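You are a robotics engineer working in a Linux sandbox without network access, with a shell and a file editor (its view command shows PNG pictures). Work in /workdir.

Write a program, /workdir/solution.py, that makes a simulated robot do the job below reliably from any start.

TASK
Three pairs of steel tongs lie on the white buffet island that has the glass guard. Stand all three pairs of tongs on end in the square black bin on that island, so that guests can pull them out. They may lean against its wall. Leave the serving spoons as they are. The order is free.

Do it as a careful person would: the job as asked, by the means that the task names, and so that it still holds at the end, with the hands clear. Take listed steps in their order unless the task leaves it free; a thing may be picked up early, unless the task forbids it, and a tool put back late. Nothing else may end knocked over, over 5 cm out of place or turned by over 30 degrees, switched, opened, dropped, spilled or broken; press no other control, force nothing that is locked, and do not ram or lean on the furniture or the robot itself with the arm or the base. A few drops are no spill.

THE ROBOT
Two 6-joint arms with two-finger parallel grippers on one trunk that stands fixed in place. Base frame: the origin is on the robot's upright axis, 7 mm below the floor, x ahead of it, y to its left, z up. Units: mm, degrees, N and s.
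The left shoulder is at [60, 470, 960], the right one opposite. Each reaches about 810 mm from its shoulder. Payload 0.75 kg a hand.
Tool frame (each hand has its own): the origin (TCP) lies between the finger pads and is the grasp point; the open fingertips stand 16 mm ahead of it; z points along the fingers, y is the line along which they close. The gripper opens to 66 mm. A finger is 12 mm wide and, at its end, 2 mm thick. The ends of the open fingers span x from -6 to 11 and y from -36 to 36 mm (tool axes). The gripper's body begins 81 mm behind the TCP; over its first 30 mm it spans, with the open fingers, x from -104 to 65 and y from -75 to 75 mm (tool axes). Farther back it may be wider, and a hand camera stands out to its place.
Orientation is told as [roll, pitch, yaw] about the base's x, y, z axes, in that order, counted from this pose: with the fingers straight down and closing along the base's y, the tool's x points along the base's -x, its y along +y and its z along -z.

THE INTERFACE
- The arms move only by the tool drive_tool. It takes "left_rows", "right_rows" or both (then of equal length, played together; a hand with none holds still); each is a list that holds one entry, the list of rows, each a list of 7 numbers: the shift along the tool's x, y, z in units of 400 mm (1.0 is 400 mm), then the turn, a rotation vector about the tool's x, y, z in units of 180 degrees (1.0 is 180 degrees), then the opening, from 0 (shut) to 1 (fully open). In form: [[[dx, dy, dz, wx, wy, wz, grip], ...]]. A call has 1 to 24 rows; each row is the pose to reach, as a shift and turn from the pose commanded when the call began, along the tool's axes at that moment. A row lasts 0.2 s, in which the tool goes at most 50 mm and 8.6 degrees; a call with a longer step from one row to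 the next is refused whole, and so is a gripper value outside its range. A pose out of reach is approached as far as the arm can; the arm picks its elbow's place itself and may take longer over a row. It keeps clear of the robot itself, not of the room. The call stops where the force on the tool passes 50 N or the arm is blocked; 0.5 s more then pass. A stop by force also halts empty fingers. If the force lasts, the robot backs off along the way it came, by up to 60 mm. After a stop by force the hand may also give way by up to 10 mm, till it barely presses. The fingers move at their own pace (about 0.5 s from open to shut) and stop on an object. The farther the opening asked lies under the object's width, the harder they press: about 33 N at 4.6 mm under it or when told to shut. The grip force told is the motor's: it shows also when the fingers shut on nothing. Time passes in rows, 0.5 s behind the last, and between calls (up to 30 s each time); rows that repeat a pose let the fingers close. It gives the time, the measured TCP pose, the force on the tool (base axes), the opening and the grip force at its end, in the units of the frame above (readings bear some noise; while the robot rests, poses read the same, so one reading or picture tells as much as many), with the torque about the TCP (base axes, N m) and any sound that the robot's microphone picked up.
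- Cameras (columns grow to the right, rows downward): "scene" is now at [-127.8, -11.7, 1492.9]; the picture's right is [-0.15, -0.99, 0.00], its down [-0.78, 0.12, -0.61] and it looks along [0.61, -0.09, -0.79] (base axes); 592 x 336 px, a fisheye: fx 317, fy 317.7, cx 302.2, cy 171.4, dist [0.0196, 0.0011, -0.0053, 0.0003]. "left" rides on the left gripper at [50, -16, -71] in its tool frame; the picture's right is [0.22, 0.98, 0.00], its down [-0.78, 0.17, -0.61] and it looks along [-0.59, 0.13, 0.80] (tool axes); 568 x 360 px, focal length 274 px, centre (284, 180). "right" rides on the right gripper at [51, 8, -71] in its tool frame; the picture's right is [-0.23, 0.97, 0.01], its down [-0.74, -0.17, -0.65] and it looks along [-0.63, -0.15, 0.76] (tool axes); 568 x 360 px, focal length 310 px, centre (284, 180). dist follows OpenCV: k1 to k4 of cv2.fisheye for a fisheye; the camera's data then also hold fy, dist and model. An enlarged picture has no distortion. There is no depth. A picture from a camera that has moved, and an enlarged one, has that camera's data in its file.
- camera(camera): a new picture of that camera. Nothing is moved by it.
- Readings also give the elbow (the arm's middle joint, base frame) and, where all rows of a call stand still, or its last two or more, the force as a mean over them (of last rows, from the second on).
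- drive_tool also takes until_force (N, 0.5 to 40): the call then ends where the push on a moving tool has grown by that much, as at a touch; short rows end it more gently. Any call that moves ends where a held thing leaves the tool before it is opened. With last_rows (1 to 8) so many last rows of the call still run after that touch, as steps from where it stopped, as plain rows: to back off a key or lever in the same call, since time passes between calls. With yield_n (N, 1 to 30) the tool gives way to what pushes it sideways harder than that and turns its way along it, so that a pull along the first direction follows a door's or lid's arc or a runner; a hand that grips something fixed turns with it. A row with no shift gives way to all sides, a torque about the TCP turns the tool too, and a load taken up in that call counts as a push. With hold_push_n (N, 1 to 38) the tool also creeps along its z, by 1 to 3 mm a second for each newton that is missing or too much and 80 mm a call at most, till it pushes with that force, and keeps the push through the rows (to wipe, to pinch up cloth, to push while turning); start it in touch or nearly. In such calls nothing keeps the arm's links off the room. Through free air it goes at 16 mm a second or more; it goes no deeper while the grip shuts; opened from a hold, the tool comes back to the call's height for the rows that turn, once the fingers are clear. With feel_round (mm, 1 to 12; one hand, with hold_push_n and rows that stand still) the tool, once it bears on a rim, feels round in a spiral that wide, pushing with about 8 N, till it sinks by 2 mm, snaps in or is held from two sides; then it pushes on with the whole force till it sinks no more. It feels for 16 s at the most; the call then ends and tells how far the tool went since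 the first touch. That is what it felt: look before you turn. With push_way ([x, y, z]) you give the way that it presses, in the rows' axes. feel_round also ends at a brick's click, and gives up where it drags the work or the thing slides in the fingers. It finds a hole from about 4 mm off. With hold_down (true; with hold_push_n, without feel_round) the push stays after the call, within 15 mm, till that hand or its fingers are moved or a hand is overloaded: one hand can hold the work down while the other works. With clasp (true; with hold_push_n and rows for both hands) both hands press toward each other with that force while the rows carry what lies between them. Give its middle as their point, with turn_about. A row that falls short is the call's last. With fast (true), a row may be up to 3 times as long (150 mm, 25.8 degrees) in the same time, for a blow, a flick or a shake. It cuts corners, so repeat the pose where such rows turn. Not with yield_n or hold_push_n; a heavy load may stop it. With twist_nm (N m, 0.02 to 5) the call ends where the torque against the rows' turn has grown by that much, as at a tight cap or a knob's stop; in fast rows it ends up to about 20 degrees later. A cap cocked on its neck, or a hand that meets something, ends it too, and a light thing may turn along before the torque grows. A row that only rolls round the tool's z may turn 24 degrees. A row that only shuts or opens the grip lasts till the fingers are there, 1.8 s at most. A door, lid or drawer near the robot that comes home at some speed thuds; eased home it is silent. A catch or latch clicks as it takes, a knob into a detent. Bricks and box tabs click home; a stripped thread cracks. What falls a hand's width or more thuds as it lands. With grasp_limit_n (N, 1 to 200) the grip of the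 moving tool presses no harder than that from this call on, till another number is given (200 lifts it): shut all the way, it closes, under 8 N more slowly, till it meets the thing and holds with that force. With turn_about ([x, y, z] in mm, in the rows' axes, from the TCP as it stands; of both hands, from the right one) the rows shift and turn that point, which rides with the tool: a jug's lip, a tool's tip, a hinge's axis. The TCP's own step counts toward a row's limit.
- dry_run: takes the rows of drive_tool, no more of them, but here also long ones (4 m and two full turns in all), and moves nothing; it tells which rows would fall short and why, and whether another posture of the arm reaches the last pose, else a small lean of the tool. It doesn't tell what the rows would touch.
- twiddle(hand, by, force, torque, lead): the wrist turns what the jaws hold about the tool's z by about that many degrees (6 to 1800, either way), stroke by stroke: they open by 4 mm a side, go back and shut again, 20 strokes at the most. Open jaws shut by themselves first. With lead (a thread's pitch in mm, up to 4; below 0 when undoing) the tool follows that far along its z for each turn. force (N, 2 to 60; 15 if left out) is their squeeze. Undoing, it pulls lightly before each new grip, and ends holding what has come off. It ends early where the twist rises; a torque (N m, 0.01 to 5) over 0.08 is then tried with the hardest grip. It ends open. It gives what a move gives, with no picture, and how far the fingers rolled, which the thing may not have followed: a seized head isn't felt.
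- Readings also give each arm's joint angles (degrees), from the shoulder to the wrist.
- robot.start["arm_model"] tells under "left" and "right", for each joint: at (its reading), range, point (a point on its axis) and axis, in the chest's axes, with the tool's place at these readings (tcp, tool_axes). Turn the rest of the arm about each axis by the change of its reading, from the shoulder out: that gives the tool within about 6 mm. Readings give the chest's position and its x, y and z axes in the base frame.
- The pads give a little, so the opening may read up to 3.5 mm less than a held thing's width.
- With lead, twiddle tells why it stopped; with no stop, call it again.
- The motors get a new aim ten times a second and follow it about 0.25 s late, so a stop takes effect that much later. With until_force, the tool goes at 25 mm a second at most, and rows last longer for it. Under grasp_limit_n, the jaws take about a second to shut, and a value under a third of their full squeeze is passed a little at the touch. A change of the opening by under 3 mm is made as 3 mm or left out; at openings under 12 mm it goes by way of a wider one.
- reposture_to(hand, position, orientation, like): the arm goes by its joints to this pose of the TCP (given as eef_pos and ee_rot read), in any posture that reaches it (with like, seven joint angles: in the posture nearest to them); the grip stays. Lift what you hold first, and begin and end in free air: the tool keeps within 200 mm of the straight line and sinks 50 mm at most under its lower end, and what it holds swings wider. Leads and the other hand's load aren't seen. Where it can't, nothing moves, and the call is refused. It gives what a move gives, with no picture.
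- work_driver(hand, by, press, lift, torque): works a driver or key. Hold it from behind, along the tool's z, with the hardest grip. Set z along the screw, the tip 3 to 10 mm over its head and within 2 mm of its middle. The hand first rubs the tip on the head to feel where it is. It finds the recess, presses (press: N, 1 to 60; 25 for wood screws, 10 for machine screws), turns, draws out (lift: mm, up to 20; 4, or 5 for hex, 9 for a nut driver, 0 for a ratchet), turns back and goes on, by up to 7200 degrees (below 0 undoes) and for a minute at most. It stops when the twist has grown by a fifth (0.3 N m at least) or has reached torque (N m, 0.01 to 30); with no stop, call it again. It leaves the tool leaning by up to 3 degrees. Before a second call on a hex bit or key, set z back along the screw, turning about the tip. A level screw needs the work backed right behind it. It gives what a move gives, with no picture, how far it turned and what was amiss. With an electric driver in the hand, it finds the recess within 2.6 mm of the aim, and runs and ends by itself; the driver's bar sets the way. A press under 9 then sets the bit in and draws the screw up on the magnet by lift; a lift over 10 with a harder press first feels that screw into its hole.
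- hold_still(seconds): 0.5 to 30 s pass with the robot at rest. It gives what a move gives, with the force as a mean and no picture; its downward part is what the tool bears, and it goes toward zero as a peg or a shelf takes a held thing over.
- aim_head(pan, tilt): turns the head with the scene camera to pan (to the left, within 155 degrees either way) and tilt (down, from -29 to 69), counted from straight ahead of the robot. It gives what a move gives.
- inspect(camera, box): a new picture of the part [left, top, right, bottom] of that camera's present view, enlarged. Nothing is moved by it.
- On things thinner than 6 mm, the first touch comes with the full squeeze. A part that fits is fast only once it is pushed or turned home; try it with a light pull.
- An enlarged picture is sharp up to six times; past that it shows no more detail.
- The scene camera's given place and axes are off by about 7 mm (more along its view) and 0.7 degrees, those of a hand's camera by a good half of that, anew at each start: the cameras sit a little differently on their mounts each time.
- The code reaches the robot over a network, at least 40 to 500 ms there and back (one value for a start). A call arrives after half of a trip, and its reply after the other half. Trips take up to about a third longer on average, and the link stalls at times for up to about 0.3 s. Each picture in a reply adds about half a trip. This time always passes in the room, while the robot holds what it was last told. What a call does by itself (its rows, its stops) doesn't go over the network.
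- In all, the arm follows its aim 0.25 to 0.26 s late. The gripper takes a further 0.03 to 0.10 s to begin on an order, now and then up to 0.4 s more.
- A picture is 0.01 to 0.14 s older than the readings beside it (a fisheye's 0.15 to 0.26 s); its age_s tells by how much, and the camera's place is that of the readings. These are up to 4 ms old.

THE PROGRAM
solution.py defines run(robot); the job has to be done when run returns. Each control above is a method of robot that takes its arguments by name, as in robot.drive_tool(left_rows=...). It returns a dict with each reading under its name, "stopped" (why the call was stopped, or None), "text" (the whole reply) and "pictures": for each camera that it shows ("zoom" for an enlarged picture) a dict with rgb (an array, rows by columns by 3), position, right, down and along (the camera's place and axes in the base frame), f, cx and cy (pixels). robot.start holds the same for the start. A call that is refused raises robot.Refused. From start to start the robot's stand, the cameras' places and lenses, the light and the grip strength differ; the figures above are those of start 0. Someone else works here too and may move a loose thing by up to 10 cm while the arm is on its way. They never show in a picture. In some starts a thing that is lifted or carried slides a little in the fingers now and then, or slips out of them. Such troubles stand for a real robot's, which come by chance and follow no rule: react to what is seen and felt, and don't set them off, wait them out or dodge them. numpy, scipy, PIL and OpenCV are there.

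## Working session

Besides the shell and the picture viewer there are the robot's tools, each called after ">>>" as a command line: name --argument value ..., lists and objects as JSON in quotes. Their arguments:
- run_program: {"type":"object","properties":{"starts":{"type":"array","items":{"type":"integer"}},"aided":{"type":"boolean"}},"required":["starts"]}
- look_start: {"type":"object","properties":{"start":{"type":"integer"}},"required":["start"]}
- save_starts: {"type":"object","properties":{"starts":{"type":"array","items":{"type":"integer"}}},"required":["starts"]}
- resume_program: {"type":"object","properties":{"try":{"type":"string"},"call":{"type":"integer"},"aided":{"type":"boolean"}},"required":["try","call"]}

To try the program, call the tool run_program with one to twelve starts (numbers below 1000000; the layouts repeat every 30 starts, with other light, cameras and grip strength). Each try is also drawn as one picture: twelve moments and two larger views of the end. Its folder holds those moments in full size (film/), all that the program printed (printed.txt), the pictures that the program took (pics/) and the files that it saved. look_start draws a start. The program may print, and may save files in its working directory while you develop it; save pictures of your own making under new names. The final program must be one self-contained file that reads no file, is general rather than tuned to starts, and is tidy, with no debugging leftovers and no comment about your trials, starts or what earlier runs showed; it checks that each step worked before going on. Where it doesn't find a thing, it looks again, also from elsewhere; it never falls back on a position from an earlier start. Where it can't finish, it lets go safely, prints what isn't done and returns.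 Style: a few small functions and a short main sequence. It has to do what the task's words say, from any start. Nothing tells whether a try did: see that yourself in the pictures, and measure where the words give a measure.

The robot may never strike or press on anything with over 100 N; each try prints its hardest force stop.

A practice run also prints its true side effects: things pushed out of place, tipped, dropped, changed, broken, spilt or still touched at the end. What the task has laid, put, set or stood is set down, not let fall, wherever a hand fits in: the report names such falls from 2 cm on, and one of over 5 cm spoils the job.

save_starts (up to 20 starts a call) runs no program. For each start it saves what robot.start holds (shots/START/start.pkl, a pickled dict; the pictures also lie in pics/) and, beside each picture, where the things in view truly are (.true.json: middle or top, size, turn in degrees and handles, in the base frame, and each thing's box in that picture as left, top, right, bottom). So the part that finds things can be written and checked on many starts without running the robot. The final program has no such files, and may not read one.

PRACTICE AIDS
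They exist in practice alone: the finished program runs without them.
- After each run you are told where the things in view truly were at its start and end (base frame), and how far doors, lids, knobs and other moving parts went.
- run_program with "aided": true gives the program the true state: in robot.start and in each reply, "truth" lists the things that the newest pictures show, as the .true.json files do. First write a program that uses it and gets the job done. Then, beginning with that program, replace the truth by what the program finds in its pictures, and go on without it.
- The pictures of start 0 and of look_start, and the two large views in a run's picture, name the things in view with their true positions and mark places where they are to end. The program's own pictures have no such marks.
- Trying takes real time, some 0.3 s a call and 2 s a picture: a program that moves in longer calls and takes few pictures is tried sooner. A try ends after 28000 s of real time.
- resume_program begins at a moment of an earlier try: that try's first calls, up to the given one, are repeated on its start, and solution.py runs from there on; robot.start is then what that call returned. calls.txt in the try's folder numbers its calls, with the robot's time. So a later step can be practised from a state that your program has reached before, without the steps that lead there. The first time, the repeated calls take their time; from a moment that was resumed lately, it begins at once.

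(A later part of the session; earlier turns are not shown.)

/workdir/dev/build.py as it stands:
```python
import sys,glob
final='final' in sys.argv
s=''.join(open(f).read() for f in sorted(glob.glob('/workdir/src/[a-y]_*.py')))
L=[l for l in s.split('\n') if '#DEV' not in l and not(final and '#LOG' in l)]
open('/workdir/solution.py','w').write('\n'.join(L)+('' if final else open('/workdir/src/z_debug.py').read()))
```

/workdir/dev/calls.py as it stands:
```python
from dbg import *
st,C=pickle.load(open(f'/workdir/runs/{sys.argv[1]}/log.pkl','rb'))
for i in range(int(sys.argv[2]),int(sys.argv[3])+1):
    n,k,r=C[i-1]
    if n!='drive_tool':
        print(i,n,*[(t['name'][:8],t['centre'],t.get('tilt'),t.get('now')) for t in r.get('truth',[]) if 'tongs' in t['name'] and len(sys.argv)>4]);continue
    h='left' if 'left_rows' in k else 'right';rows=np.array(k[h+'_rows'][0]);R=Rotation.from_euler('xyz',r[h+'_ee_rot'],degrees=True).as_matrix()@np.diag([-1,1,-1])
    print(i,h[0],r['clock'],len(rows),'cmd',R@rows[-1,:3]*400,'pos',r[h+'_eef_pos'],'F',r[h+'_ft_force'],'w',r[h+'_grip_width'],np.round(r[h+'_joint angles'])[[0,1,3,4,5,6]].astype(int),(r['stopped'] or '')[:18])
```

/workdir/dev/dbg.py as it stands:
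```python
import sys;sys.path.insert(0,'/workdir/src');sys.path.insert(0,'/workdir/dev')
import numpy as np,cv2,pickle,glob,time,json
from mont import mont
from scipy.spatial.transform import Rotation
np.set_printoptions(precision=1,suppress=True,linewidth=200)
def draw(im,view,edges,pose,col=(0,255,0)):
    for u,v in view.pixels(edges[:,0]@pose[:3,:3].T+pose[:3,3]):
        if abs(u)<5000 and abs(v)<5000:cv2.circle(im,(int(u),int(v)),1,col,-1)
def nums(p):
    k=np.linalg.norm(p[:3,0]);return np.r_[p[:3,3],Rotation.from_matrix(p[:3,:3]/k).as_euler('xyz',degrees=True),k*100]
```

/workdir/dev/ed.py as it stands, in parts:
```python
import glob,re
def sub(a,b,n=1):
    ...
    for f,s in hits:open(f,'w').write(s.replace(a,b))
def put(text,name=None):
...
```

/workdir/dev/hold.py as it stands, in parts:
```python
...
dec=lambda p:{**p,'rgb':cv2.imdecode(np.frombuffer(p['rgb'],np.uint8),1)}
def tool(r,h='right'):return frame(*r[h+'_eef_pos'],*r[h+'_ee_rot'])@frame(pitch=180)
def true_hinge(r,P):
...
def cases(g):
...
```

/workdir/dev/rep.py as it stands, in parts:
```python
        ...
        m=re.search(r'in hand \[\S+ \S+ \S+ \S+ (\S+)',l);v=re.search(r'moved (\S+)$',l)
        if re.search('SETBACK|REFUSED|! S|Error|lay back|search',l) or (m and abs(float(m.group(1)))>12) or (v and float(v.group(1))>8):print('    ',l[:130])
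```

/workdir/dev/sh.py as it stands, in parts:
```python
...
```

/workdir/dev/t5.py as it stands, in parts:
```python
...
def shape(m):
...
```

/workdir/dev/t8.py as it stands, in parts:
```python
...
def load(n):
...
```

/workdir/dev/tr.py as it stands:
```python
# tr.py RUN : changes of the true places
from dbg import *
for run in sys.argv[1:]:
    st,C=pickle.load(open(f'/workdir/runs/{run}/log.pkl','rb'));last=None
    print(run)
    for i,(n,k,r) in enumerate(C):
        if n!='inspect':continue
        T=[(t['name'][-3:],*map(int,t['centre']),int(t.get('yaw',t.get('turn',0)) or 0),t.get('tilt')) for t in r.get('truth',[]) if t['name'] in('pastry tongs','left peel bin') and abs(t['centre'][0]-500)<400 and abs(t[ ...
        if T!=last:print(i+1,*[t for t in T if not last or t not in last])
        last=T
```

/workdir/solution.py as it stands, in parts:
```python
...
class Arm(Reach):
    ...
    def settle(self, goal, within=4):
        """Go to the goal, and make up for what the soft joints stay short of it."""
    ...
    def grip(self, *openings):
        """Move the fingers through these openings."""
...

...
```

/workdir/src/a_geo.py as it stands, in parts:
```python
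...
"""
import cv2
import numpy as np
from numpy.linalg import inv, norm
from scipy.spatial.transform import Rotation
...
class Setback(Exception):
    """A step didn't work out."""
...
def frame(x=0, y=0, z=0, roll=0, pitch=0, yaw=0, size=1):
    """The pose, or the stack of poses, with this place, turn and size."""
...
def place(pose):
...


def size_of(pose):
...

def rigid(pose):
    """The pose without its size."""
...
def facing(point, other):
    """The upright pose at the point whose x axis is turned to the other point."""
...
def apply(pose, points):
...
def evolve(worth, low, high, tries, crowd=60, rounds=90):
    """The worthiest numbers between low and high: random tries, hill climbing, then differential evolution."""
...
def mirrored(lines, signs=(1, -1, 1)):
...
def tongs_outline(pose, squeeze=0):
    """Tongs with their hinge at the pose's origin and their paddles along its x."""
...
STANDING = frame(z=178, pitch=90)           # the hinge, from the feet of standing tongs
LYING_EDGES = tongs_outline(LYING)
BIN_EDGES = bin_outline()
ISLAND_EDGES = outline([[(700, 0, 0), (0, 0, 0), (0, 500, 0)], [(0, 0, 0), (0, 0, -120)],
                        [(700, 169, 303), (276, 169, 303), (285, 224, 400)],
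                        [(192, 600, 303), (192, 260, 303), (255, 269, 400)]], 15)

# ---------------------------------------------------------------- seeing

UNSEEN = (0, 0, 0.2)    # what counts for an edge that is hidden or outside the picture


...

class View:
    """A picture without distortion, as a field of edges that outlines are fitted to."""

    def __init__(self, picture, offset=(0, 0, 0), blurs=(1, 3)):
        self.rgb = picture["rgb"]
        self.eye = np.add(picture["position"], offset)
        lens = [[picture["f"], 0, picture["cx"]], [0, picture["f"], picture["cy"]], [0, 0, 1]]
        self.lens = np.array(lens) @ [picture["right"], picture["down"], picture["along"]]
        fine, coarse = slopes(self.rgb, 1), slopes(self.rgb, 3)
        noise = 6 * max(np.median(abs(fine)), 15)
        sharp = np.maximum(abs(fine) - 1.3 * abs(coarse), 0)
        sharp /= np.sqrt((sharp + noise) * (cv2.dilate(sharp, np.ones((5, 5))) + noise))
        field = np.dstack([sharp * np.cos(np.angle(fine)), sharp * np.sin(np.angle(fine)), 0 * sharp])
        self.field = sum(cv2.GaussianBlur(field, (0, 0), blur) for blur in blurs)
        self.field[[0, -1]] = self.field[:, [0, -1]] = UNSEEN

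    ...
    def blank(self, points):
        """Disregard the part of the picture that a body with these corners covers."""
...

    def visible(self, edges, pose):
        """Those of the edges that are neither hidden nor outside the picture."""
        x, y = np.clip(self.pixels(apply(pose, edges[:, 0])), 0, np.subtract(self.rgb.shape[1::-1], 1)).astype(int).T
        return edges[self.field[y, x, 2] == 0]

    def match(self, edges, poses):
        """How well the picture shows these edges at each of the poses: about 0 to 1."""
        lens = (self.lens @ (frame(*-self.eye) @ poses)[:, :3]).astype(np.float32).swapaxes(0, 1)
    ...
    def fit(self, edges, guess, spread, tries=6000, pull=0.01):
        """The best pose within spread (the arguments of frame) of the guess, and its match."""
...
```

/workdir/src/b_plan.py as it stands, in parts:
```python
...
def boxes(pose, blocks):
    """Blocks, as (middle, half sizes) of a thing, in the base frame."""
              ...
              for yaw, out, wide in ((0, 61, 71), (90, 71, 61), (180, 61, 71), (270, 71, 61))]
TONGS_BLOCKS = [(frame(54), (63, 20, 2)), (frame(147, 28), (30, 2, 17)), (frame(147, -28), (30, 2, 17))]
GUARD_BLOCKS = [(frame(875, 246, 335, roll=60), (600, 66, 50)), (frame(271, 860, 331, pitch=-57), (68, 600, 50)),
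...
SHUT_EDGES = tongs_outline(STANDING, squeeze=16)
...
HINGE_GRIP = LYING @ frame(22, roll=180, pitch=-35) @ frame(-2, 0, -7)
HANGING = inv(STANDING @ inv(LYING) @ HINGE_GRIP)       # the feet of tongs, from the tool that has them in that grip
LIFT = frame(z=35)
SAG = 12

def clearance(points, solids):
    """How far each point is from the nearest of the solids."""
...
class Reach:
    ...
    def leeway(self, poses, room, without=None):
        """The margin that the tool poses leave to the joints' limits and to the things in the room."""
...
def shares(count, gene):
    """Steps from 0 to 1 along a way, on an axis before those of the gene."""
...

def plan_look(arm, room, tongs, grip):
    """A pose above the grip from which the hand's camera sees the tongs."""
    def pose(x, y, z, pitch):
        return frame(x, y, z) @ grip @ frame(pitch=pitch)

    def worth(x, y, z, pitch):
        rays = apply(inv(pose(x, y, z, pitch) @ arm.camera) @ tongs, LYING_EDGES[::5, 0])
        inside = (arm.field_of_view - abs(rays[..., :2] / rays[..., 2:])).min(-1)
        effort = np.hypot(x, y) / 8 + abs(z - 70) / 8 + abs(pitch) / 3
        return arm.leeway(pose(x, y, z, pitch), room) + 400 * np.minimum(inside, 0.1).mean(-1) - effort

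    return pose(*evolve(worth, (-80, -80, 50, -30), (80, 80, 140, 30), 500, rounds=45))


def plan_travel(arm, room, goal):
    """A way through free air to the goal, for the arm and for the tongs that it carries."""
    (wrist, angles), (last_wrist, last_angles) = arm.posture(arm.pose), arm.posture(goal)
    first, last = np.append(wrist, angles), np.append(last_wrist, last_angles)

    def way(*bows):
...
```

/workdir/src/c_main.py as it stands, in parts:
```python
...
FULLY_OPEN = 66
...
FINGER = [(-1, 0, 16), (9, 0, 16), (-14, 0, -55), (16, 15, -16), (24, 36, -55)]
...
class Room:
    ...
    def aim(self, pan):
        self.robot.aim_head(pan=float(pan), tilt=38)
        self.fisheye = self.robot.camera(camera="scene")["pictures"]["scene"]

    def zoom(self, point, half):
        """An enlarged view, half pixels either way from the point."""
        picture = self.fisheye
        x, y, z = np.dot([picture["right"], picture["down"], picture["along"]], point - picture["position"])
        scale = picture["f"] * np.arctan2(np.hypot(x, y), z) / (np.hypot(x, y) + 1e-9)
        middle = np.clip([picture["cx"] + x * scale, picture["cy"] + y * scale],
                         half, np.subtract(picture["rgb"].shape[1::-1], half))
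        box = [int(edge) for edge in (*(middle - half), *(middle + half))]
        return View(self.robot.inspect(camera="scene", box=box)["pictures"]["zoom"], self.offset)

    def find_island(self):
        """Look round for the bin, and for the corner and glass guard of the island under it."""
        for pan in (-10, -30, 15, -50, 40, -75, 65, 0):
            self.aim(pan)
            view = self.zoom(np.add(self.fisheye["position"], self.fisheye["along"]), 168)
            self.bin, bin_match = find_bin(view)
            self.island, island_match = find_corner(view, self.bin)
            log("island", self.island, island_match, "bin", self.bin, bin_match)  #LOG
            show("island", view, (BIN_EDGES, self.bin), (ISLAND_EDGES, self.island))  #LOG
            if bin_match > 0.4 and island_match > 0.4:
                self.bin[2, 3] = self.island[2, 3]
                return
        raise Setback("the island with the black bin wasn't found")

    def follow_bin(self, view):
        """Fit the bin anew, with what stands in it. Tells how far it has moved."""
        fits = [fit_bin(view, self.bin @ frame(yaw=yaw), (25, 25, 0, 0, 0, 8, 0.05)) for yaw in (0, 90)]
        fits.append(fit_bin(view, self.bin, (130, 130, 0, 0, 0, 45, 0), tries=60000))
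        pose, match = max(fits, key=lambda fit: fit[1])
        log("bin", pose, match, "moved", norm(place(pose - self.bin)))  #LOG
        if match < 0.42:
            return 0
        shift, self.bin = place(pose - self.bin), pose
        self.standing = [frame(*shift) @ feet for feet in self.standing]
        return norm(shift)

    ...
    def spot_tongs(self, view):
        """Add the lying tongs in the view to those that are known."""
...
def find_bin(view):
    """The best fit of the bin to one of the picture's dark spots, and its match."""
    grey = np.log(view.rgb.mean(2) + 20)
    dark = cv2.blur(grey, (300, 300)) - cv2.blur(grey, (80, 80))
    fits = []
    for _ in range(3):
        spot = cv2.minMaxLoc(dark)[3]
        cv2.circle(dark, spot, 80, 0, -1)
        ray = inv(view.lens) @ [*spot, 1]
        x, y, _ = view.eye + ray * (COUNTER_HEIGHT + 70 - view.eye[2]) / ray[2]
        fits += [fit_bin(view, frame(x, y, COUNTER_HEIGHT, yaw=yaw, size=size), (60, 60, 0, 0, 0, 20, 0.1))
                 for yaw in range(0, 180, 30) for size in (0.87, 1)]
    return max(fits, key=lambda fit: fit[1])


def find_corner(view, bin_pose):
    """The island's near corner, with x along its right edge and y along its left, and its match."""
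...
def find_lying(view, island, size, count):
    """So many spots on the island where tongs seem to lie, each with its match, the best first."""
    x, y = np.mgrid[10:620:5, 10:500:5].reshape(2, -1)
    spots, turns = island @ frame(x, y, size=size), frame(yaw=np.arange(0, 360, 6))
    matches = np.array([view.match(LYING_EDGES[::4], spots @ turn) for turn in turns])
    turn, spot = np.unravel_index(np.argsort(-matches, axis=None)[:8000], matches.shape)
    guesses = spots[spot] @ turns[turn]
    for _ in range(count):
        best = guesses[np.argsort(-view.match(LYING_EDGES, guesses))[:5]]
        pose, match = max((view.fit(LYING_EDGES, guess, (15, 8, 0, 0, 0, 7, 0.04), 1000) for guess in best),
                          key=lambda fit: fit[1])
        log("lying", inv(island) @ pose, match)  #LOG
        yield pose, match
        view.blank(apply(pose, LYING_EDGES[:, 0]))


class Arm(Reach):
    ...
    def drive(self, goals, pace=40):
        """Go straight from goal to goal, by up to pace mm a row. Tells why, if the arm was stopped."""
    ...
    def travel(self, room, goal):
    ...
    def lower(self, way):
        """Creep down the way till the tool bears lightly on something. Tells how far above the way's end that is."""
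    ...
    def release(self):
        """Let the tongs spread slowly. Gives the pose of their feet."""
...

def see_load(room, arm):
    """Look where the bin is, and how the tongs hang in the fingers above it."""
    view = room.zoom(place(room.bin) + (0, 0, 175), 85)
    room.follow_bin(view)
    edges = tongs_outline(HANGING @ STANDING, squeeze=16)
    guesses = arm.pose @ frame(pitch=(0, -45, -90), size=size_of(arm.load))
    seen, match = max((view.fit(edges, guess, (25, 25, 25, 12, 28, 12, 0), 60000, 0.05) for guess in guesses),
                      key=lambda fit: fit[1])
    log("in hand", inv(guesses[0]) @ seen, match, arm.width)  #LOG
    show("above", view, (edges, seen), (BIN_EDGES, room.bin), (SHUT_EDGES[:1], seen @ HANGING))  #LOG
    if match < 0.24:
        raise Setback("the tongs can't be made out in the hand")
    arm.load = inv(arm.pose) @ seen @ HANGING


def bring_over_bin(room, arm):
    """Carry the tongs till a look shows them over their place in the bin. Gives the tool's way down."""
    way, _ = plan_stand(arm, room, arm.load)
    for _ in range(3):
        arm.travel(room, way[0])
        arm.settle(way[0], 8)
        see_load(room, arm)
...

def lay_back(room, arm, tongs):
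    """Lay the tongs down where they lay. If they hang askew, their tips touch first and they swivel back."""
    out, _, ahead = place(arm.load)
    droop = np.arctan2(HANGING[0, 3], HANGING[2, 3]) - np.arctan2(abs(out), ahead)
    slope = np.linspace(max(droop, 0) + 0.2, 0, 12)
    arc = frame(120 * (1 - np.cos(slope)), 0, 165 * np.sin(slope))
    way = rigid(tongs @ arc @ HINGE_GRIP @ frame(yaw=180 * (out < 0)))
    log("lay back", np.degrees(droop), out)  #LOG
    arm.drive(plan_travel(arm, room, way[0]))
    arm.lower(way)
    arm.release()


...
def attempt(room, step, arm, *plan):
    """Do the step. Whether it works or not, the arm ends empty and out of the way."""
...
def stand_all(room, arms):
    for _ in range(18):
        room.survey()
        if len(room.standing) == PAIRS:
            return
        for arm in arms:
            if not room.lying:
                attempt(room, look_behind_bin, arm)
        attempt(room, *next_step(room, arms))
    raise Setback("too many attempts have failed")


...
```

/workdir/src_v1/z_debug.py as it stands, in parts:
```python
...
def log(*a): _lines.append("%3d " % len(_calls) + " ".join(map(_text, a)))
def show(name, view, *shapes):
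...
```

View /workdir/pics/m.png

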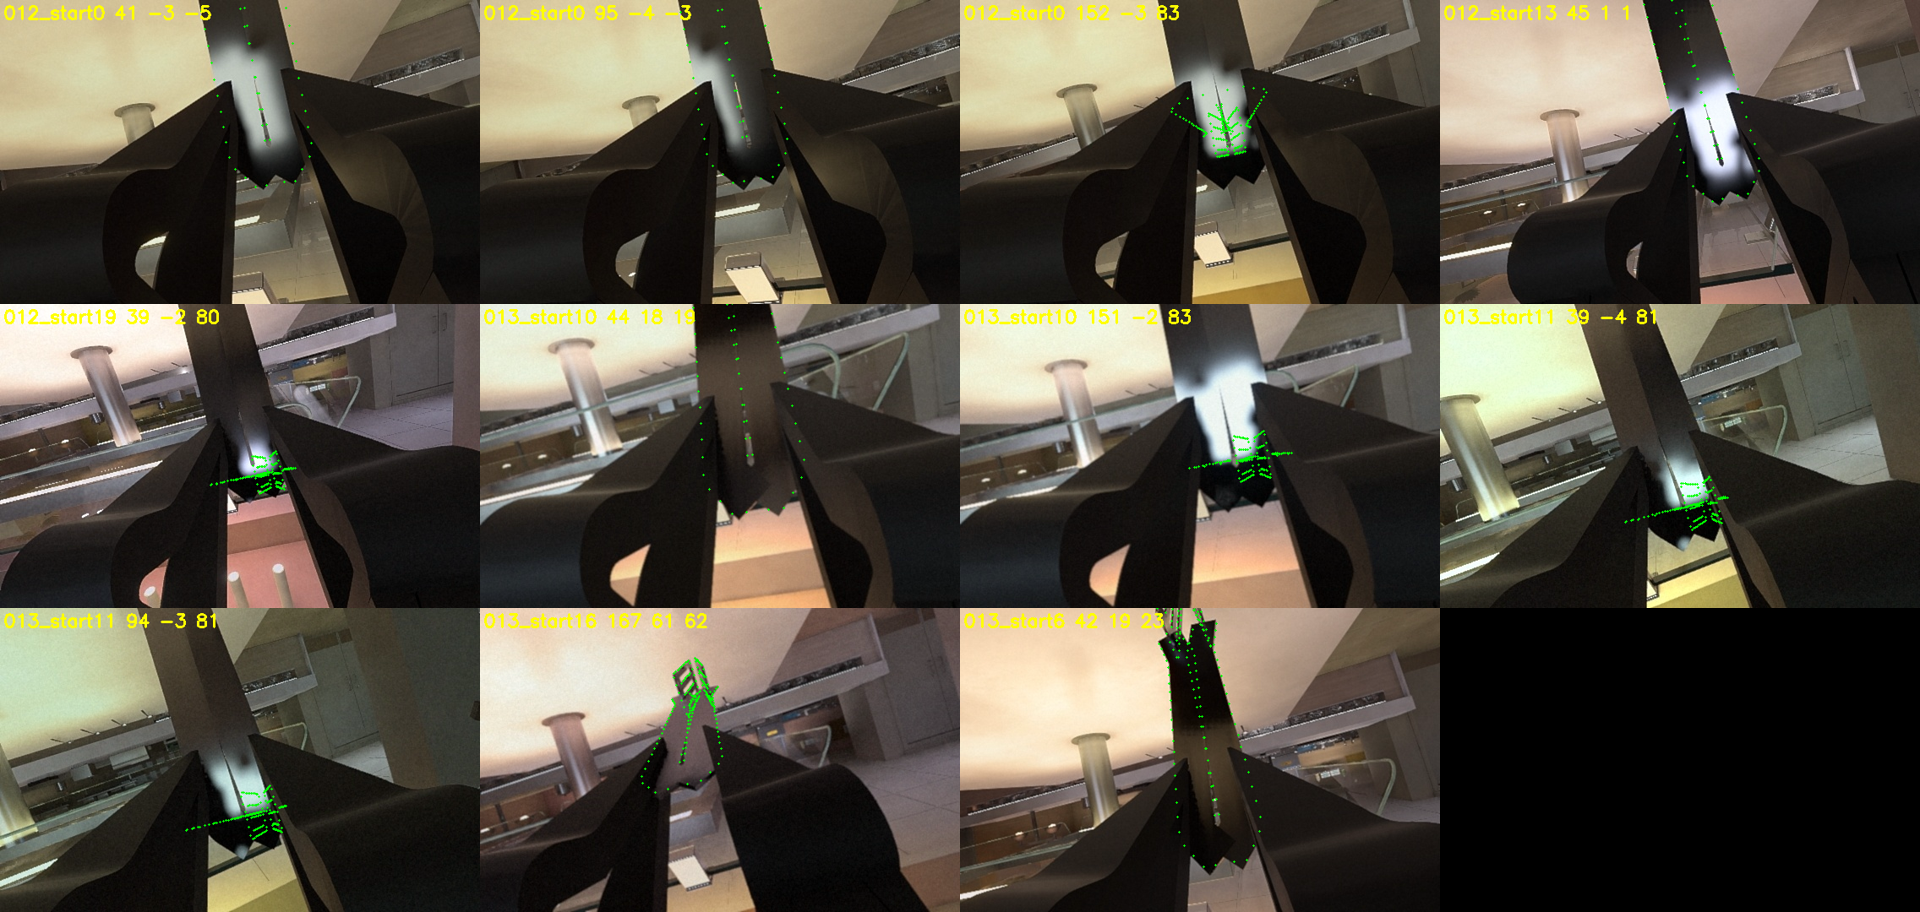

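```bash
cd /workdir/dev; python3 tr.py 014_start20 | head -8 | cut -c1-150; grep -E "^ ?(10[0-9]|11[0-3]|15[0-9]|16[0-9]|17[01]) " ../runs/014_start20/out.txt | grep -E "plan|settled|sight|width" | cut -c1-90;  python3 calls.py 014_start20 108 113 | cut -c1-150; python3 calls.py 014_start20 155 159 | cut -c1-150;python3 calls.py 014_start20 168 171 | cut -c1-150; python3 sh.py 5 380 '(10.|11[0-3]|15.|16[0-9])_(sight|survey)' 014_start20; cp ../pics/m.png ../pics/m2.png;  python3 sh.py 3 500 '14._(search|survey)' 014_start7
```

```text
014_start20
7 ('ngs', 401, 128, 923, 50, 95) ('bin', 509, 46, 972, -40, 0) ('ngs', 487, 199, 923, 50, 95) ('ngs', 623, 190, 923, 50, 95)
30 ('ngs', 342, 208, 923, -10, 95)
46 ('ngs', 523, 48, 1162, 140, 15)
56 ('ngs', 367, 155, 990, 153, 0) ('bin', 425, 100, 966, -27, 86)
82 ('ngs', 324, 144, 990, 153, 0) ('ngs', 310, 242, 923, -29, 95)
103 ('ngs', 508, 74, 923, -12, 95)
247 ('ngs', 304, 154, 990, 157, 0) ('ngs', 291, 246, 923, -32, 95)
104 stand plan right [3 -32 0 -5 14 1 185] 8
104 shift plan right [0 38 49 6 54 211 -70 0] [-24 -24]
104 shift plan left [0 -28 42 9 11 -35 -159 -2] [-2 -7]
104 shift plan right [1 -40 42 55 -13 -6 0 -2] [-35 -9]
104 shift plan left [0 0 62 1 -28 -9 0 1] [11 -4]
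104 shift plan right [0 24 42 32 161 297 -95 0] [-25 -32]
104 shift plan left [-1 -1 62 27 4 300 -143 1] [5 -4]
104 stand plan left [-50 -32 0 -5 0 0 185] 6
104 shift plan right [-1 0 61 49 15 5 1 1] [10 -5]
104 shift plan left [0 -5 56 9 -202 163 74 0] [14 22]
107 settled 1.00 [2 0 0] [0 0 0]
109 sight [-34 15 -7 7 3 -2 100] 0.51 186
110 settled 1.00 [-1 1 0] [0 0 0]
111 sight [-2 2 4 4 0 1 100] 0.49 106
112 settled 1.00 [1 -1 0] [0 0 0]
113 width 0.0
151 stand plan right [4 -32 0 -5 13 0 185] 8
151 shift plan right [1 39 42 -5 63 187 -70 0] [-22 -24]
151 shift plan left [-1 -28 42 5 7 -39 -160 -2] [-2 -6]
151 shift plan right [1 -40 42 55 -11 -5 0 0] [-43 -9]
151 shift plan left [0 0 62 0 -27 -10 -1 2] [11 -4]
151 shift plan right [-1 39 42 28 165 300 -96 0] [-25 -29]
151 shift plan left [-1 -7 60 32 8 300 -143 1] [5 -5]
151 stand plan left [-43 -32 0 -6 0 0 185] 6
151 shift plan right [-1 0 62 49 18 6 1 1] [10 -5]
151 shift plan left [0 -1 57 -23 -281 195 71 0] [14 22]
153 settled 1.00 [0 0 0] [0 0 0]
155 sight [-14 10 10 -3 -2 -3 100] 0.52 129
156 settled 1.00 [-2 0 -1] [0 0 0]
157 sight [-8 -3 -9 -4 -1 0 100] 0.48 126
158 settled 1.00 [-9 2 12] [-1 -1 -1]
159 width 20.0
164 stand plan right [4 -32 0 -1 13 0 185] 5
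164 shift plan right [0 40 42 13 78 218 -70 0] [-35 -39]
164 shift plan left [-1 -27 42 9 27 -35 -155 1] [-2 -9]
164 shift plan right [-1 40 42 31 173 296 -96 0] [-41 -44]
164 shift plan left [0 -3 60 25 -2 255 -156 0] [6 -16]
164 shift plan right [1 -40 42 55 -9 -1 0 -1] [-89 -17]
164 shift plan left [-1 0 62 0 -30 -12 -1 -2] [11 -5]
164 stand plan left [-46 -32 0 -6 0 0 185] 6
164 shift plan right [0 0 62 53 9 5 1 2] [9 -5]
164 shift plan left [0 -3 49 -24 -268 190 88 0] [15 22]
165 settled 0.00 [2 -1 9] [-1 2 -1]
167 sight [-5 -1 -2 -3 2 -4 100] 0.53 146
168 settled 1.00 [-2 1 0] [0 0 0]
169 sight [6 -5 4 -4 0 0 100] 0.47 131
170 settled 1.00 [-2 3 9] [-1 0 0]
171 width 24.1
108 inspect
109 camera
110 l 248.9 5 cmd [-45.5 -59.8 -43.3] pos [246.1, 255.1, 965.5] F [2.7, -1.4, 7.3] w 40.0 [ 43 -14 125   9  65 -88] 
111 camera
112 l 251.0 2 cmd [ -0.4   0.4 -33.5] pos [245.8, 254.5, 932.5] F [2.0, -0.4, 8.8] w 40.0 [ 43 -12 129  10  58 -89] 
113 l 252.5 2 cmd [0. 0. 0.] pos [245.6, 254.5, 930.2] F [-1.6, 1.3, 2.7] w 0.0 [ 43 -12 129  10  57 -89] 
155 camera
156 l 380.1 2 cmd [ 18.5   6.7 -22.8] pos [266.0, 252.7, 950.5] F [1.9, -2.0, 7.8] w 39.6 [ 31  -7 122  25  68  73] 
157 camera
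158 l 382.4 3 cmd [  7.8   6.4 -40.1] pos [272.8, 256.3, 924.8] F [-0.7, 7.6, 44.6] w 36.6 [ 29  -4 125  27  63  68] 
159 l 383.6 2 cmd [0. 0. 0.] pos [265.6, 262.0, 925.7] F [-11.1, 14.6, 21.3] w 20.0 [ 29  -4 126  26  65  69] stopped in row 1 (
168 l 411.8 3 cmd [  0.1  -4.5 -43.8] pos [275.5, 258.8, 945.7] F [3.4, -0.2, 7.9] w 40.0 [ 28  -6 123  27  66  69] 
169 camera
170 l 413.9 2 cmd [ -3.5  -1.9 -31.1] pos [274.6, 257.5, 924.3] F [4.4, 11.1, 36.0] w 38.1 [ 28  -5 127  29  61  65] 
171 l 420.0 2 cmd [0. 0. 0.] pos [276.3, 256.0, 924.5] F [5.0, 8.6, 31.6] w 24.1 [ 28  -5 127  29  60  65] 
```

View /workdir/pics/m2.png

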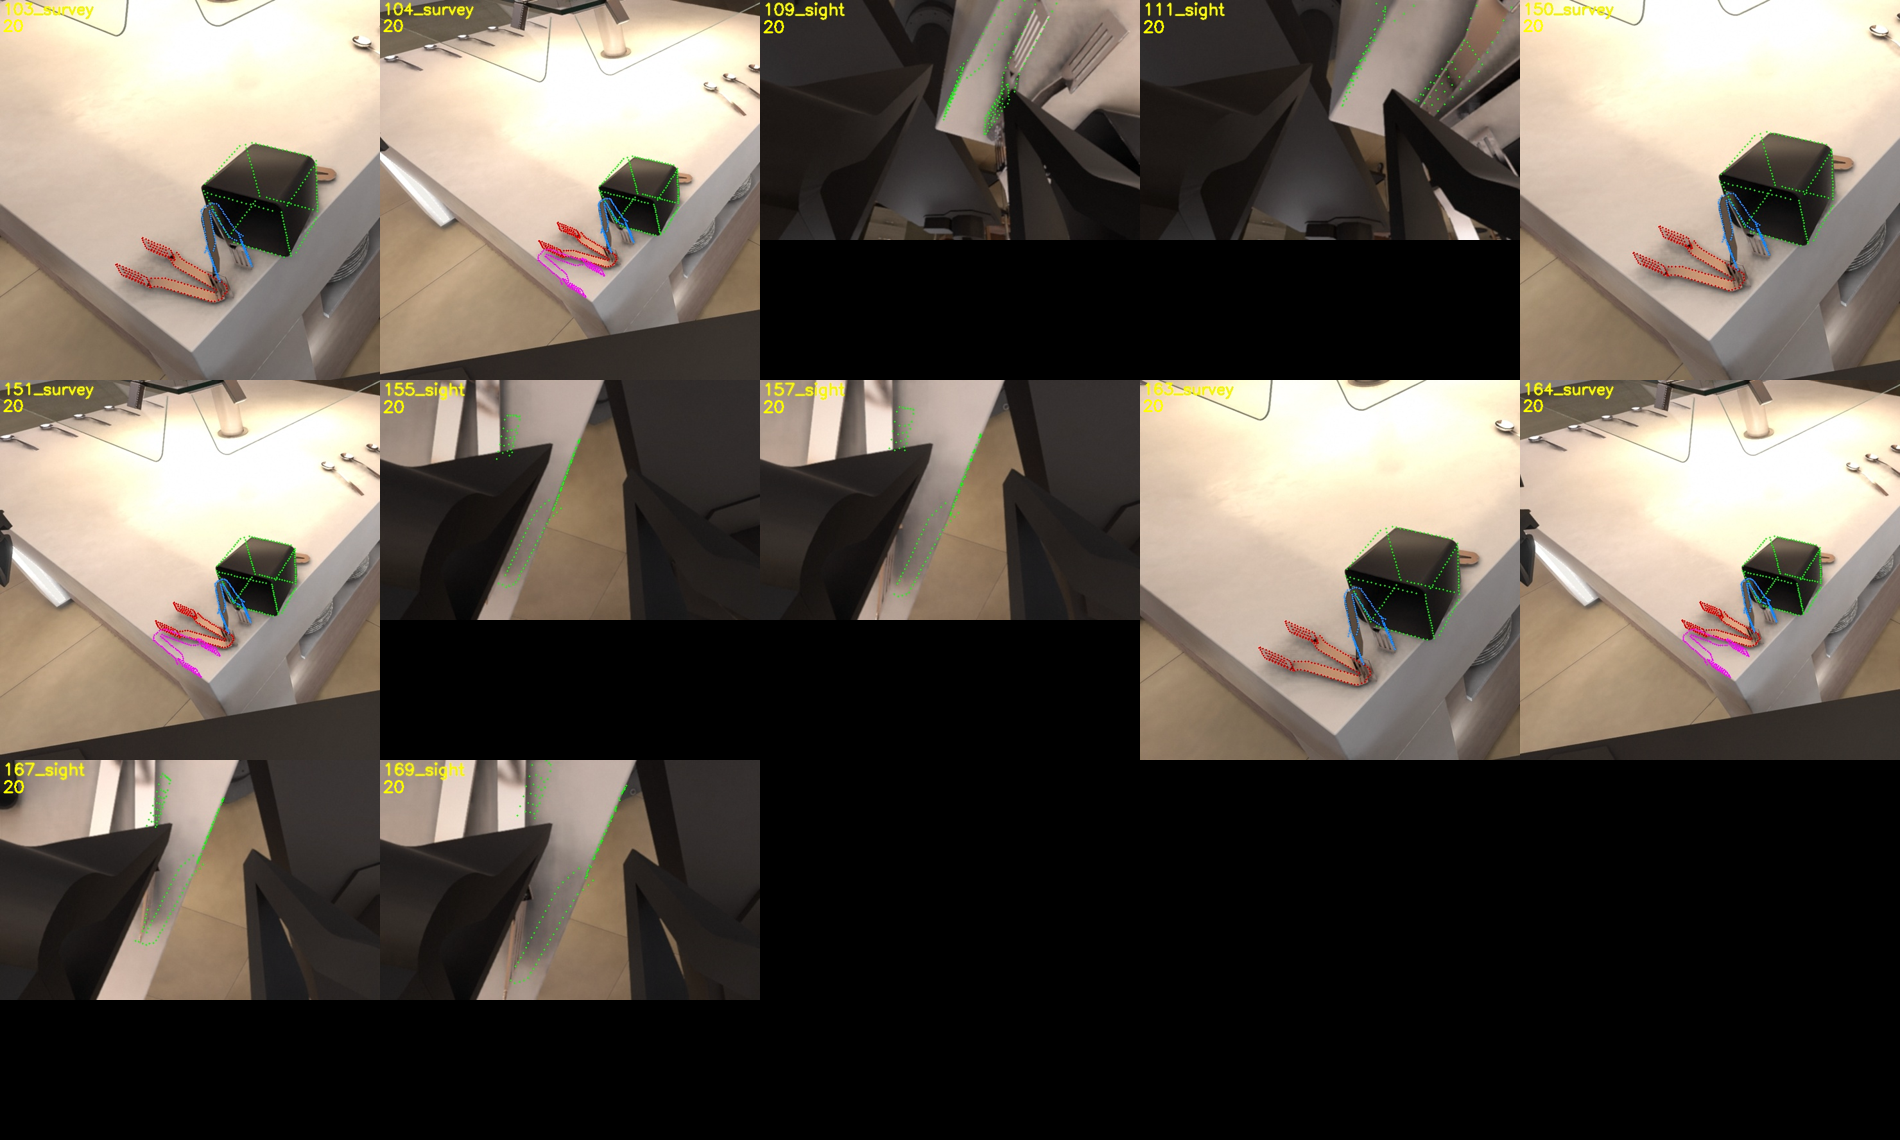

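View /workdir/pics/m.png

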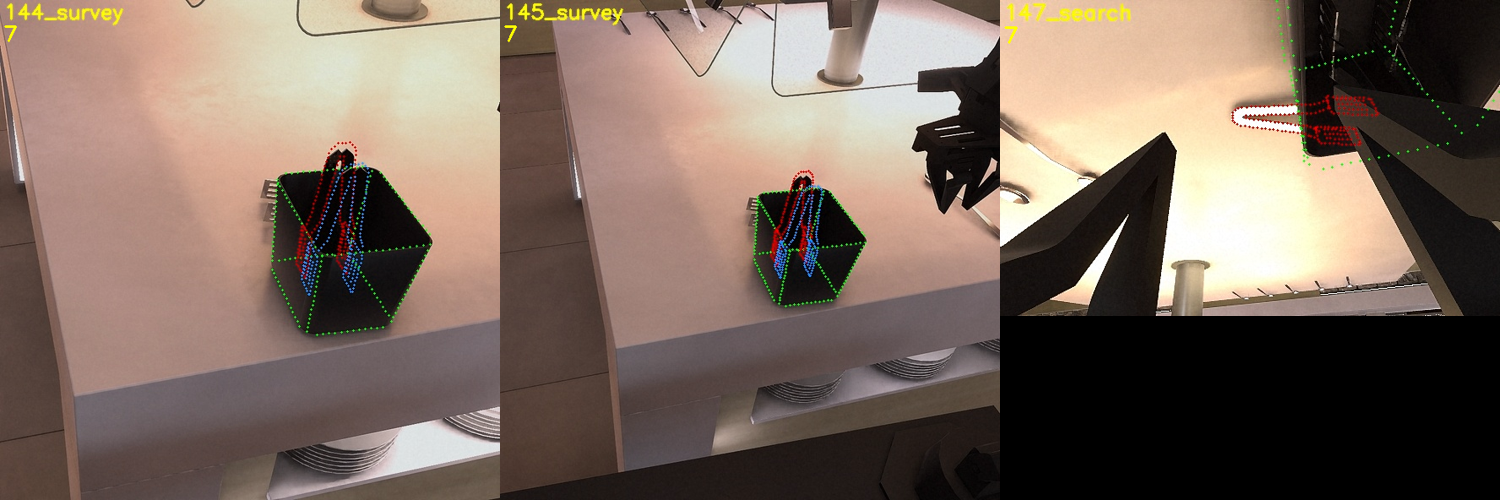

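```bash
cd /workdir/dev; cat > e2.py <<'E'
from ed import *
put('''
    def visible(self, edges, pose):
        """Those of the edges that aren't hidden, outside the picture or right behind another."""
        pixels = np.clip(self.pixels(apply(pose, edges[:, 0])), 0, np.subtract(self.rgb.shape[1::-1], 1)).astype(int)
        crowded = np.tril(norm(pixels - pixels[:, None], axis=2) < 3, -1).any(1)
        return edges[(self.field[pixels[:, 1], pixels[:, 0], 2] == 0) & ~crowded]
''')
sub('''

# ---------------------------------------------------------------- seeing
''','''
# Corners of the strips along the island's edges, and of its glass: their long lines would pass for those of tongs.
ISLAND_FRINGES = [[(-30, -30, 0), (700, -30, 0), (700, 5, 0), (-30, 5, 0)],
                  [(-30, -30, 0), (-30, 600, 0), (5, 600, 0), (5, -30, 0)],
                  [(900, 169, 295), (262, 169, 295), (192, 246, 295), (192, 700, 295), (300, 270, 450)]]


# ---------------------------------------------------------------- seeing
'''.replace('\n#','#',1))
sub('''        return View(self.robot.inspect(camera="scene", box=box)["pictures"]["zoom"], self.offset)
''','''        view = View(self.robot.inspect(camera="scene", box=box)["pictures"]["zoom"], self.offset)
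        for corners in ISLAND_FRINGES if self.island is not None else ():
            view.blank(apply(self.island, corners))
        return view
''')
put('''
    def find_island(self):
        """Look round for the bin, and for the corner and glass guard of the island under it."""
        self.island = None
        for pan in (-10, -30, 15, -50, 40, -75, 65, 0):
            self.aim(pan)
            view = self.zoom(np.add(self.fisheye["position"], self.fisheye["along"]), 168)
            self.bin, bin_match = find_bin(view)
            corner, corner_match = find_corner(view, self.bin)
            log("island", corner, corner_match, "bin", self.bin, bin_match)  #LOG
            show("island", view, (BIN_EDGES, self.bin), (ISLAND_EDGES, corner))  #LOG
            if min(bin_match, corner_match) > 0.45:
                self.island, self.bin[2, 3] = corner, corner[2, 3]
                return
        raise Setback("the island with the black bin wasn't found")
''')
E
python3 e2.py; grep -n -B3 -A6 "^# Corners" ../src/a_geo.py; cat > t12.py <<'E'
from hold import *
edges = tongs_outline(HANGING @ STANDING, squeeze=16)
outer = edges[tongs_outline(frame())[:,0,0]>45]
for d,i,tag,r,poses,eye,ce,C in cases('01[234]*'):
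    P=tool(r)
    if tag=='island':isl=poses[1].copy();isl[:3,3]-=eye-r['pictures']['zoom']['position']
    if tag=='above':
        off=eye-r['pictures']['zoom']['position'];S=View(dec(r['pictures']['zoom']),off)
        for c in ISLAND_FRINGES:S.blank(apply(frame(*off)@isl,c))
    if tag!=('held' if d<'014' else 'above'):continue
    t=true_hinge(r,P)
    if t is None:continue
    H,k=t;k=size_of(poses[0]);nom=rigid(P@frame(size=k)@HANGING@STANDING)
    G=P@frame(pitch=(0,-25,-50,-75),size=k)
    if tag=='held':
        v=View(dec(r['pictures']['right']),P[:3,:3]@ce)
        for finger in mirrored([np.add(FINGER,(0,r['right_grip_width']/2,0))]):v.blank(apply(P,finger))
        near=[v.fit(edges,g,(12,3,10,1,14,2,0),4000,0.03) for g in G]
    else:near=[(g,0) for g in G]
    far=[S.fit(S.visible(outer,g),g,(28,28,28,5,9,8,0),30000,0.05) for g,_ in near]
    j=np.argmax([a[1]+b[1] for a,b in zip(near,far)]);est=rigid(far[j][0]@HANGING@STANDING)
    b=np.array([t['centre'] for t in r['truth'] if 'bin' in t['name']][:1])
    print(d[2:].replace('_start','_'),i,'%.0f'%nums(inv(nom)@H)[4],nums(inv(H)@est)[4:6].round().astype(int),*['%.0f+%.0f'%(a[1]*100,b[1]*100) for a,b in zip(near,far)])
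E
python3 t12.py | paste - - | sed 's/  */ /g'
```

```text
120-ISLAND_EDGES = outline([[(700, 0, 0), (0, 0, 0), (0, 500, 0)], [(0, 0, 0), (0, 0, -120)],
121-                        [(700, 169, 303), (276, 169, 303), (285, 224, 400)],
122-                        [(192, 600, 303), (192, 260, 303), (255, 269, 400)]], 15)
123:# Corners of the strips along the island's edges, and of its glass: their long lines would pass for those of tongs.
124-ISLAND_FRINGES = [[(-30, -30, 0), (700, -30, 0), (700, 5, 0), (-30, 5, 0)],
125-                  [(-30, -30, 0), (-30, 600, 0), (5, 600, 0), (5, -30, 0)],
126-                  [(900, 169, 295), (262, 169, 295), (192, 246, 295), (192, 700, 295), (300, 270, 450)]]
127-
128-
129-# ---------------------------------------------------------------- seeing
2_0 41 -3 [1 3] 25+50 25+29 23+1 15+20	2_0 95 -4 [2 3] 24+48 23+16 21+3 14+18
2_0 152 -3 [2 3] 26+52 24+20 21+5 17+13	2_13 45 1 [ 1 -1] 29+70 25+64 18+53 15+36
2_13 101 1 [ 0 -1] 27+46 23+43 18+10 17+20	2_13 158 -3 [ 0 -1] 27+51 26+49 20+27 13+43
2_14 41 -6 [0 0] 27+68 24+55 20+44 13+49	2_14 94 -7 [1 1] 28+59 26+49 19+28 14+46
2_14 150 -7 [3 1] 28+61 26+59 16+35 13+38	2_19 39 -2 [-1 -1] 26+49 22+28 16+4 12+20
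2_19 88 -4 [0 1] 28+48 22+26 15+4 14+17	2_19 144 -3 [-1 0] 28+55 24+35 17+9 18+17
2_2 42 -2 [2 0] 28+54 24+49 19+1 24+19	2_2 94 -5 [3 2] 30+53 25+51 19+3 22+18
2_2 146 -3 [2 1] 30+58 26+55 17+2 19+17	3_10 44 18 [68 9] 24+62 26+64 19+33 11+nan
3_10 98 3 [ 82 -31] 30+49 25+36 22+4 14+nan	3_10 151 -2 [1 1] 26+50 23+28 22+5 12+20
3_11 39 -4 [0 1] 25+47 21+19 15+16 11+20	3_11 94 -3 [-2 -1] 23+45 20+10 17+4 13+16
3_11 146 -2 [-1 -1] 26+48 20+8 15+4 16+17	3_12 45 -1 [ 74 -11] 30+57 25+54 16+13 14+nan
3_12 101 1 [ 80 -37] 29+52 20+46 19+3 14+nan	3_12 153 -0 [-2 -1] 28+48 22+44 20+2 15+20
3_15 41 -4 [2 1] 28+48 22+23 21+7 16+20	3_15 90 -6 [3 3] 25+47 19+34 21+20 19+19
3_15 140 -5 [3 3] 27+55 20+41 21+8 18+16	3_16 58 -3 [1 1] 28+46 22+27 21+4 18+17
3_16 110 -4 [2 2] 27+42 22+33 20+5 17+16	3_16 167 61 [0 0] 17+8 18+7 44+58 44+58
3_3 40 -1 [82 95] 26+56 23+50 11+14 24+nan	3_3 97 -4 [ 72 -33] 25+53 21+52 17+20 21+nan
3_3 151 2 [3 2] 29+42 26+42 11+3 21+20	3_4 45 3 [1 0] 28+58 24+52 19+23 15+20
3_4 93 -1 [3 2] 25+51 22+34 17+3 18+20	3_4 146 -1 [1 1] 28+60 24+36 19+4 18+17
3_5 61 0 [-1 0] 27+55 22+31 13+4 12+20	3_5 112 -1 [-2 -1] 25+50 23+37 15+14 18+20
3_5 165 -1 [-3 -2] 27+52 23+32 16+19 18+19	3_6 42 19 [1 1] 31+59 39+61 24+36 15+20
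3_6 99 -4 [1 2] 31+43 28+38 17+5 15+17	3_6 185 -5 [2 2] 31+45 23+15 18+4 17+13
3_8 39 -3 [3 4] 30+55 25+30 20+5 13+20	3_8 90 -1 [2 2] 32+51 25+33 21+4 16+17
3_8 142 0 [ 0 -1] 29+54 27+53 20+1 18+16	3_9 68 5 [-1 -1] 27+65 25+65 17+14 22+20
3_9 127 2 [1 0] 28+50 25+51 18+3 24+17	3_9 180 0 [2 2] 29+47 25+45 16+7 17+6
4_16 47 -2 [1 1] 0+61 0+40 0+20 0+20	4_16 105 -5 [3 3] 0+57 0+34 0+16 0+20
4_16 165 1 [2 2] 0+57 0+44 0+4 0+18	4_17 46 -4 [81 29] 0+65 0+31 0+20 0+nan
4_17 106 -2 [78 -8] 0+68 0+36 0+20 0+nan	4_17 168 -1 [0 0] 0+60 0+43 0+13 0+20
4_18 44 -1 [0 0] 0+61 0+34 0+20 0+25	4_18 98 1 [0 1] 0+61 0+39 0+15 0+20
4_18 157 0 [2 3] 0+60 0+50 0+20 0+19	4_20 46 -1 [1 0] 0+63 0+42 0+20 0+20
4_21 50 1 [1 0] 0+60 0+36 0+18 0+20	4_21 106 -0 [ 0 -1] 0+59 0+38 0+5 0+19
4_21 170 -0 [0 0] 0+65 0+34 0+4 0+17	4_6 44 -7 [2 2] 0+61 0+24 0+20 0+33
4_7 45 2 [ 74 -24] 0+70 0+64 0+19 0+nan	4_7 103 1 [74 1] 0+65 0+57 0+19 0+nan
4_7 166 2 [ 0 -1] 0+67 0+61 0+14 0+22	4_7 169 2 [-1 -1] 0+57 0+34 0+3 0+18
4_9 44 1 [1 0] 0+69 0+57 0+16 0+33	4_9 101 3 [0 0] 0+71 0+65 0+14 0+20
4_9 103 3 [-2 -2] 0+72 0+54 0+0 0+18	4_9 105 3 [15 6] 0+54 0+54 0+2 0+20
4_9 163 2 [0 0] 0+62 0+50 0+9 0+18	/workdir/src/a_geo.py:184: RuntimeWarning: Mean of empty slice.
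  parts = [part.mean(1) for part in np.array_split(scores, 8, axis=1)]
numpy/_core/_methods.py:136: RuntimeWarning: invalid value encountered in divide
  ret = um.true_divide(
```

```bash
cd /workdir/dev; cat > e3.py <<'E'
from ed import *
put('''
    def visible(self, edges, pose):
        """Those of the edges that aren't hidden, outside the picture or right behind another; all, if they are few."""
        pixels = np.clip(self.pixels(apply(pose, edges[:, 0])), 0, np.subtract(self.rgb.shape[1::-1], 1)).astype(int)
        crowded = np.tril(norm(pixels - pixels[:, None], axis=2) < 3, -1).any(1)
        shown = (self.field[pixels[:, 1], pixels[:, 0], 2] == 0) & ~crowded
        return edges[shown] if shown.sum() > 20 else edges
''')
sub('''LIFT = frame(z=35)
''','''HELD_EDGES = tongs_outline(HANGING @ STANDING, squeeze=16)
LIFT = frame(z=35)
''')
put('''
def see_load(room, arm):
    """Look with the hand's camera and the head's how the tongs hang in the fingers, and where the bin is."""
    near, far = arm.view(), room.zoom(place(room.bin) + (0, 0, 175), 85)
    room.follow_bin(far)
    beyond_fingers = HELD_EDGES[norm(HELD_EDGES[:, 0], axis=1) > 32]

    def fit(guess):
        held, near_match = near.fit(HELD_EDGES, guess, (12, 3, 10, 1, 14, 2, 0), 4000, 0.03)
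        seen, far_match = far.fit(far.visible(beyond_fingers, held), held, (28, 28, 28, 5, 8, 8, 0), 30000, 0.05)
        log("   fit", inv(arm.pose) @ held, near_match, inv(held) @ seen, far_match)  #LOG
        return seen, 2 * near_match + far_match

    seen, match = best_of(map(fit, arm.pose @ frame(pitch=(0, -25, -50, -75), size=size_of(arm.load))))
    log("in hand", inv(arm.pose) @ seen, match, arm.width)  #LOG
    show("above", far, (HELD_EDGES, seen), (BIN_EDGES, room.bin), (SHUT_EDGES[:1], seen @ HANGING))  #LOG
    show("held", near, (HELD_EDGES, seen))  #LOG
    if match < 0.72:
        raise Setback("the tongs can't be made out in the hand")
    arm.load = inv(arm.pose) @ seen @ HANGING
''')
sub('''class View:''','''def best_of(fits):
    return max(fits, key=lambda fit: fit[1])


class View:''')
sub("pose, match = max(fits, key=lambda fit: fit[1])","pose, match = best_of(fits)")
sub('''in (0.87, 1)]
    return max(fits, key=lambda fit: fit[1])''','''in (0.87, 1)]
    return best_of(fits)''')
sub('''max((view.fit(LYING_EDGES, guess, (15, 8, 0, 0, 0, 7, 0.04), 1000) for guess in best),
                          key=lambda fit: fit[1])''','''best_of(view.fit(LYING_EDGES, guess, (15, 8, 0, 0, 0, 7, 0.04), 1000) for guess in best)''')
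put('''
def lay_back(room, arm, tongs):
    """Lay the tongs down where they lay. If they hang askew, their tips touch first and they swivel back."""
    share = 1 - shares(12, 0)
    hinge = frame(z=180 * share) @ rigid(tongs @ HINGE_GRIP) @ frame(pitch=25 * np.minimum(2 * share, 1))
    way = hinge @ frame(yaw=180 * (arm.load[0, 3] < 0))
    log("lay back", arm.load, arm.leeway(way, room))  #LOG
    arm.drive(plan_travel(arm, room, way[0]))
    arm.lower(way)
    arm.release()
''')
put('''
def plan_look(arm, room, tongs, grip):
    """A pose above the grip from which the hand's camera sees the tongs."""
    points = apply(tongs, LYING_EDGES[::7, 0])

    def pose(x, y, z, pitch):
        return frame(x, y, z) @ grip @ frame(pitch=pitch)

    def worth(x, y, z, pitch):
        camera = pose(x, y, z, pitch) @ arm.camera
        rays = apply(inv(camera), points)
        inside = (arm.field_of_view - abs(rays[..., :2] / rays[..., 2:])).min(-1)
        sight_lines = points + shares(8, rays) * (place(camera)[:, None] - points)
        unhidden = clearance(sight_lines, boxes(room.bin, BIN_BULK)).min(0) / 200
        effort = np.hypot(x, y) / 8 + abs(z - 70) / 8 + abs(pitch) / 3
        return arm.leeway(pose(x, y, z, pitch), room) + 400 * np.minimum(inside, unhidden).clip(max=0.1).mean(-1) - effort

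    return pose(*evolve(worth, (-80, -80, 50, -30), (80, 80, 140, 30), 500, rounds=45))
''')
sub("TONGS_BLOCKS = [","BIN_BULK = [(frame(z=70), (65, 75, 70))]\nTONGS_BLOCKS = [")
put('''
def look_behind_bin(room, arm, yaw):
    """Search with the hand's camera where the bin hides the island from the head."""
    hidden = place(facing(place(room.bin), room.fisheye["position"]) @ frame(-170))
    spot = facing(hidden, arm.shoulder) @ frame(yaw=yaw)
    look = plan_look(arm, room, spot, frame(z=110) @ spot @ HINGE_GRIP)
    log("search", arm.side, look, arm.leeway(look, room))  #LOG
    if arm.leeway(look, room) > 0:
        arm.opening = FULLY_OPEN
        arm.travel(room, look)
        view = arm.view()
        room.spot_tongs(view)
        show("search", view, (BIN_EDGES, room.bin), *[(LYING_EDGES, t) for t in room.lying])  #LOG
''')
sub('''        for arm in arms:
            if not room.lying:
                attempt(room, look_behind_bin, arm)
''','''        for yaw, arm in product((150, -150), arms):
            if not room.lying:
                attempt(room, look_behind_bin, arm, yaw)
''')
sub('"""\nimport cv2\n','"""\nfrom itertools import product\n\nimport cv2\n')
E
python3 e3.py; cat t10.py | head -40; ls
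```

```text
from t8 import *
def why(a,p,r,t):
    wrist,ang=a.posture(p);balls=np.concatenate([apply(p,HAND[:,:3]),apply(a.forearm(wrist),[(-70,0,0),(-160,0,0)])],-2)
    free=clearance(balls,r.solids(t))-np.append(HAND[:,3],(35,35))
    print('     span',round(norm(wrist-a.shoulder)),ang.round(),'free',round(free.min()),free.argmin())
if __name__=='__main__':
  for n in(0,7,13,14):
    r=load(n);print(n,[apply(inv(r.island),[a.shoulder])[0].round() for a in arms],nums(inv(r.island)@r.bin))
    t=r.lying[2];r.lying=[t]
    for a in arms:
        g,m,(spots,tools)=plan_shift(a,arms[1],r,t);print('  ',g,np.round(m),nums(inv(r.island)@spots[-1]))
        for p in[approach(tools[0])[0],tools[0],tools[-1]]:why(a,p,r,t)
        for p in approach(rigid(spots[-1]@HINGE_GRIP))[::2]:why(arms[1],p,r,t)
build.py
calls.py
dbg.py
e1.py
e2.py
e3.py
ed.py
geo.py
glass.py
grid.py
hold.py
mont.py
rep.py
sh.py
t1.py
t10.py
t11.py
t12.py
t2.py
t3.py
t4.py
t5.py
t6.py
t7.py
t8.py
t9.py
tr.py
vis.py
xlib.py
```

```bash
cd /workdir/dev; cat > induce.py <<'E'
_take = take_by_hinge
_count = [0]
def take_by_hinge(room, arm, tongs):
    _take(room, arm, tongs); _count[0] += 1
    if _count[0] in (1, 3):
        arm.settle(frame(z=(85, 135)[_count[0] == 3]) @ arm.pose, 10)
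        w = arm.width
        arm.grip(w + 6, w + 6, w + 6)
        log("induced", arm.width); arm.view()
        arm.grip(w, 0); arm.view()
E
python3 build.py; cat induce.py >> ../solution.py; sed -i "s/'SETBACK|REFUSED/'induced|SETBACK|REFUSED/" rep.py; sed -i "s/(v and float(v.group(1))>8)/(v and float(v.group(1))>8 and int(l[:3])>8 and float(l.split()[-3])>.42)/" rep.py
```

```text
(no output)
```

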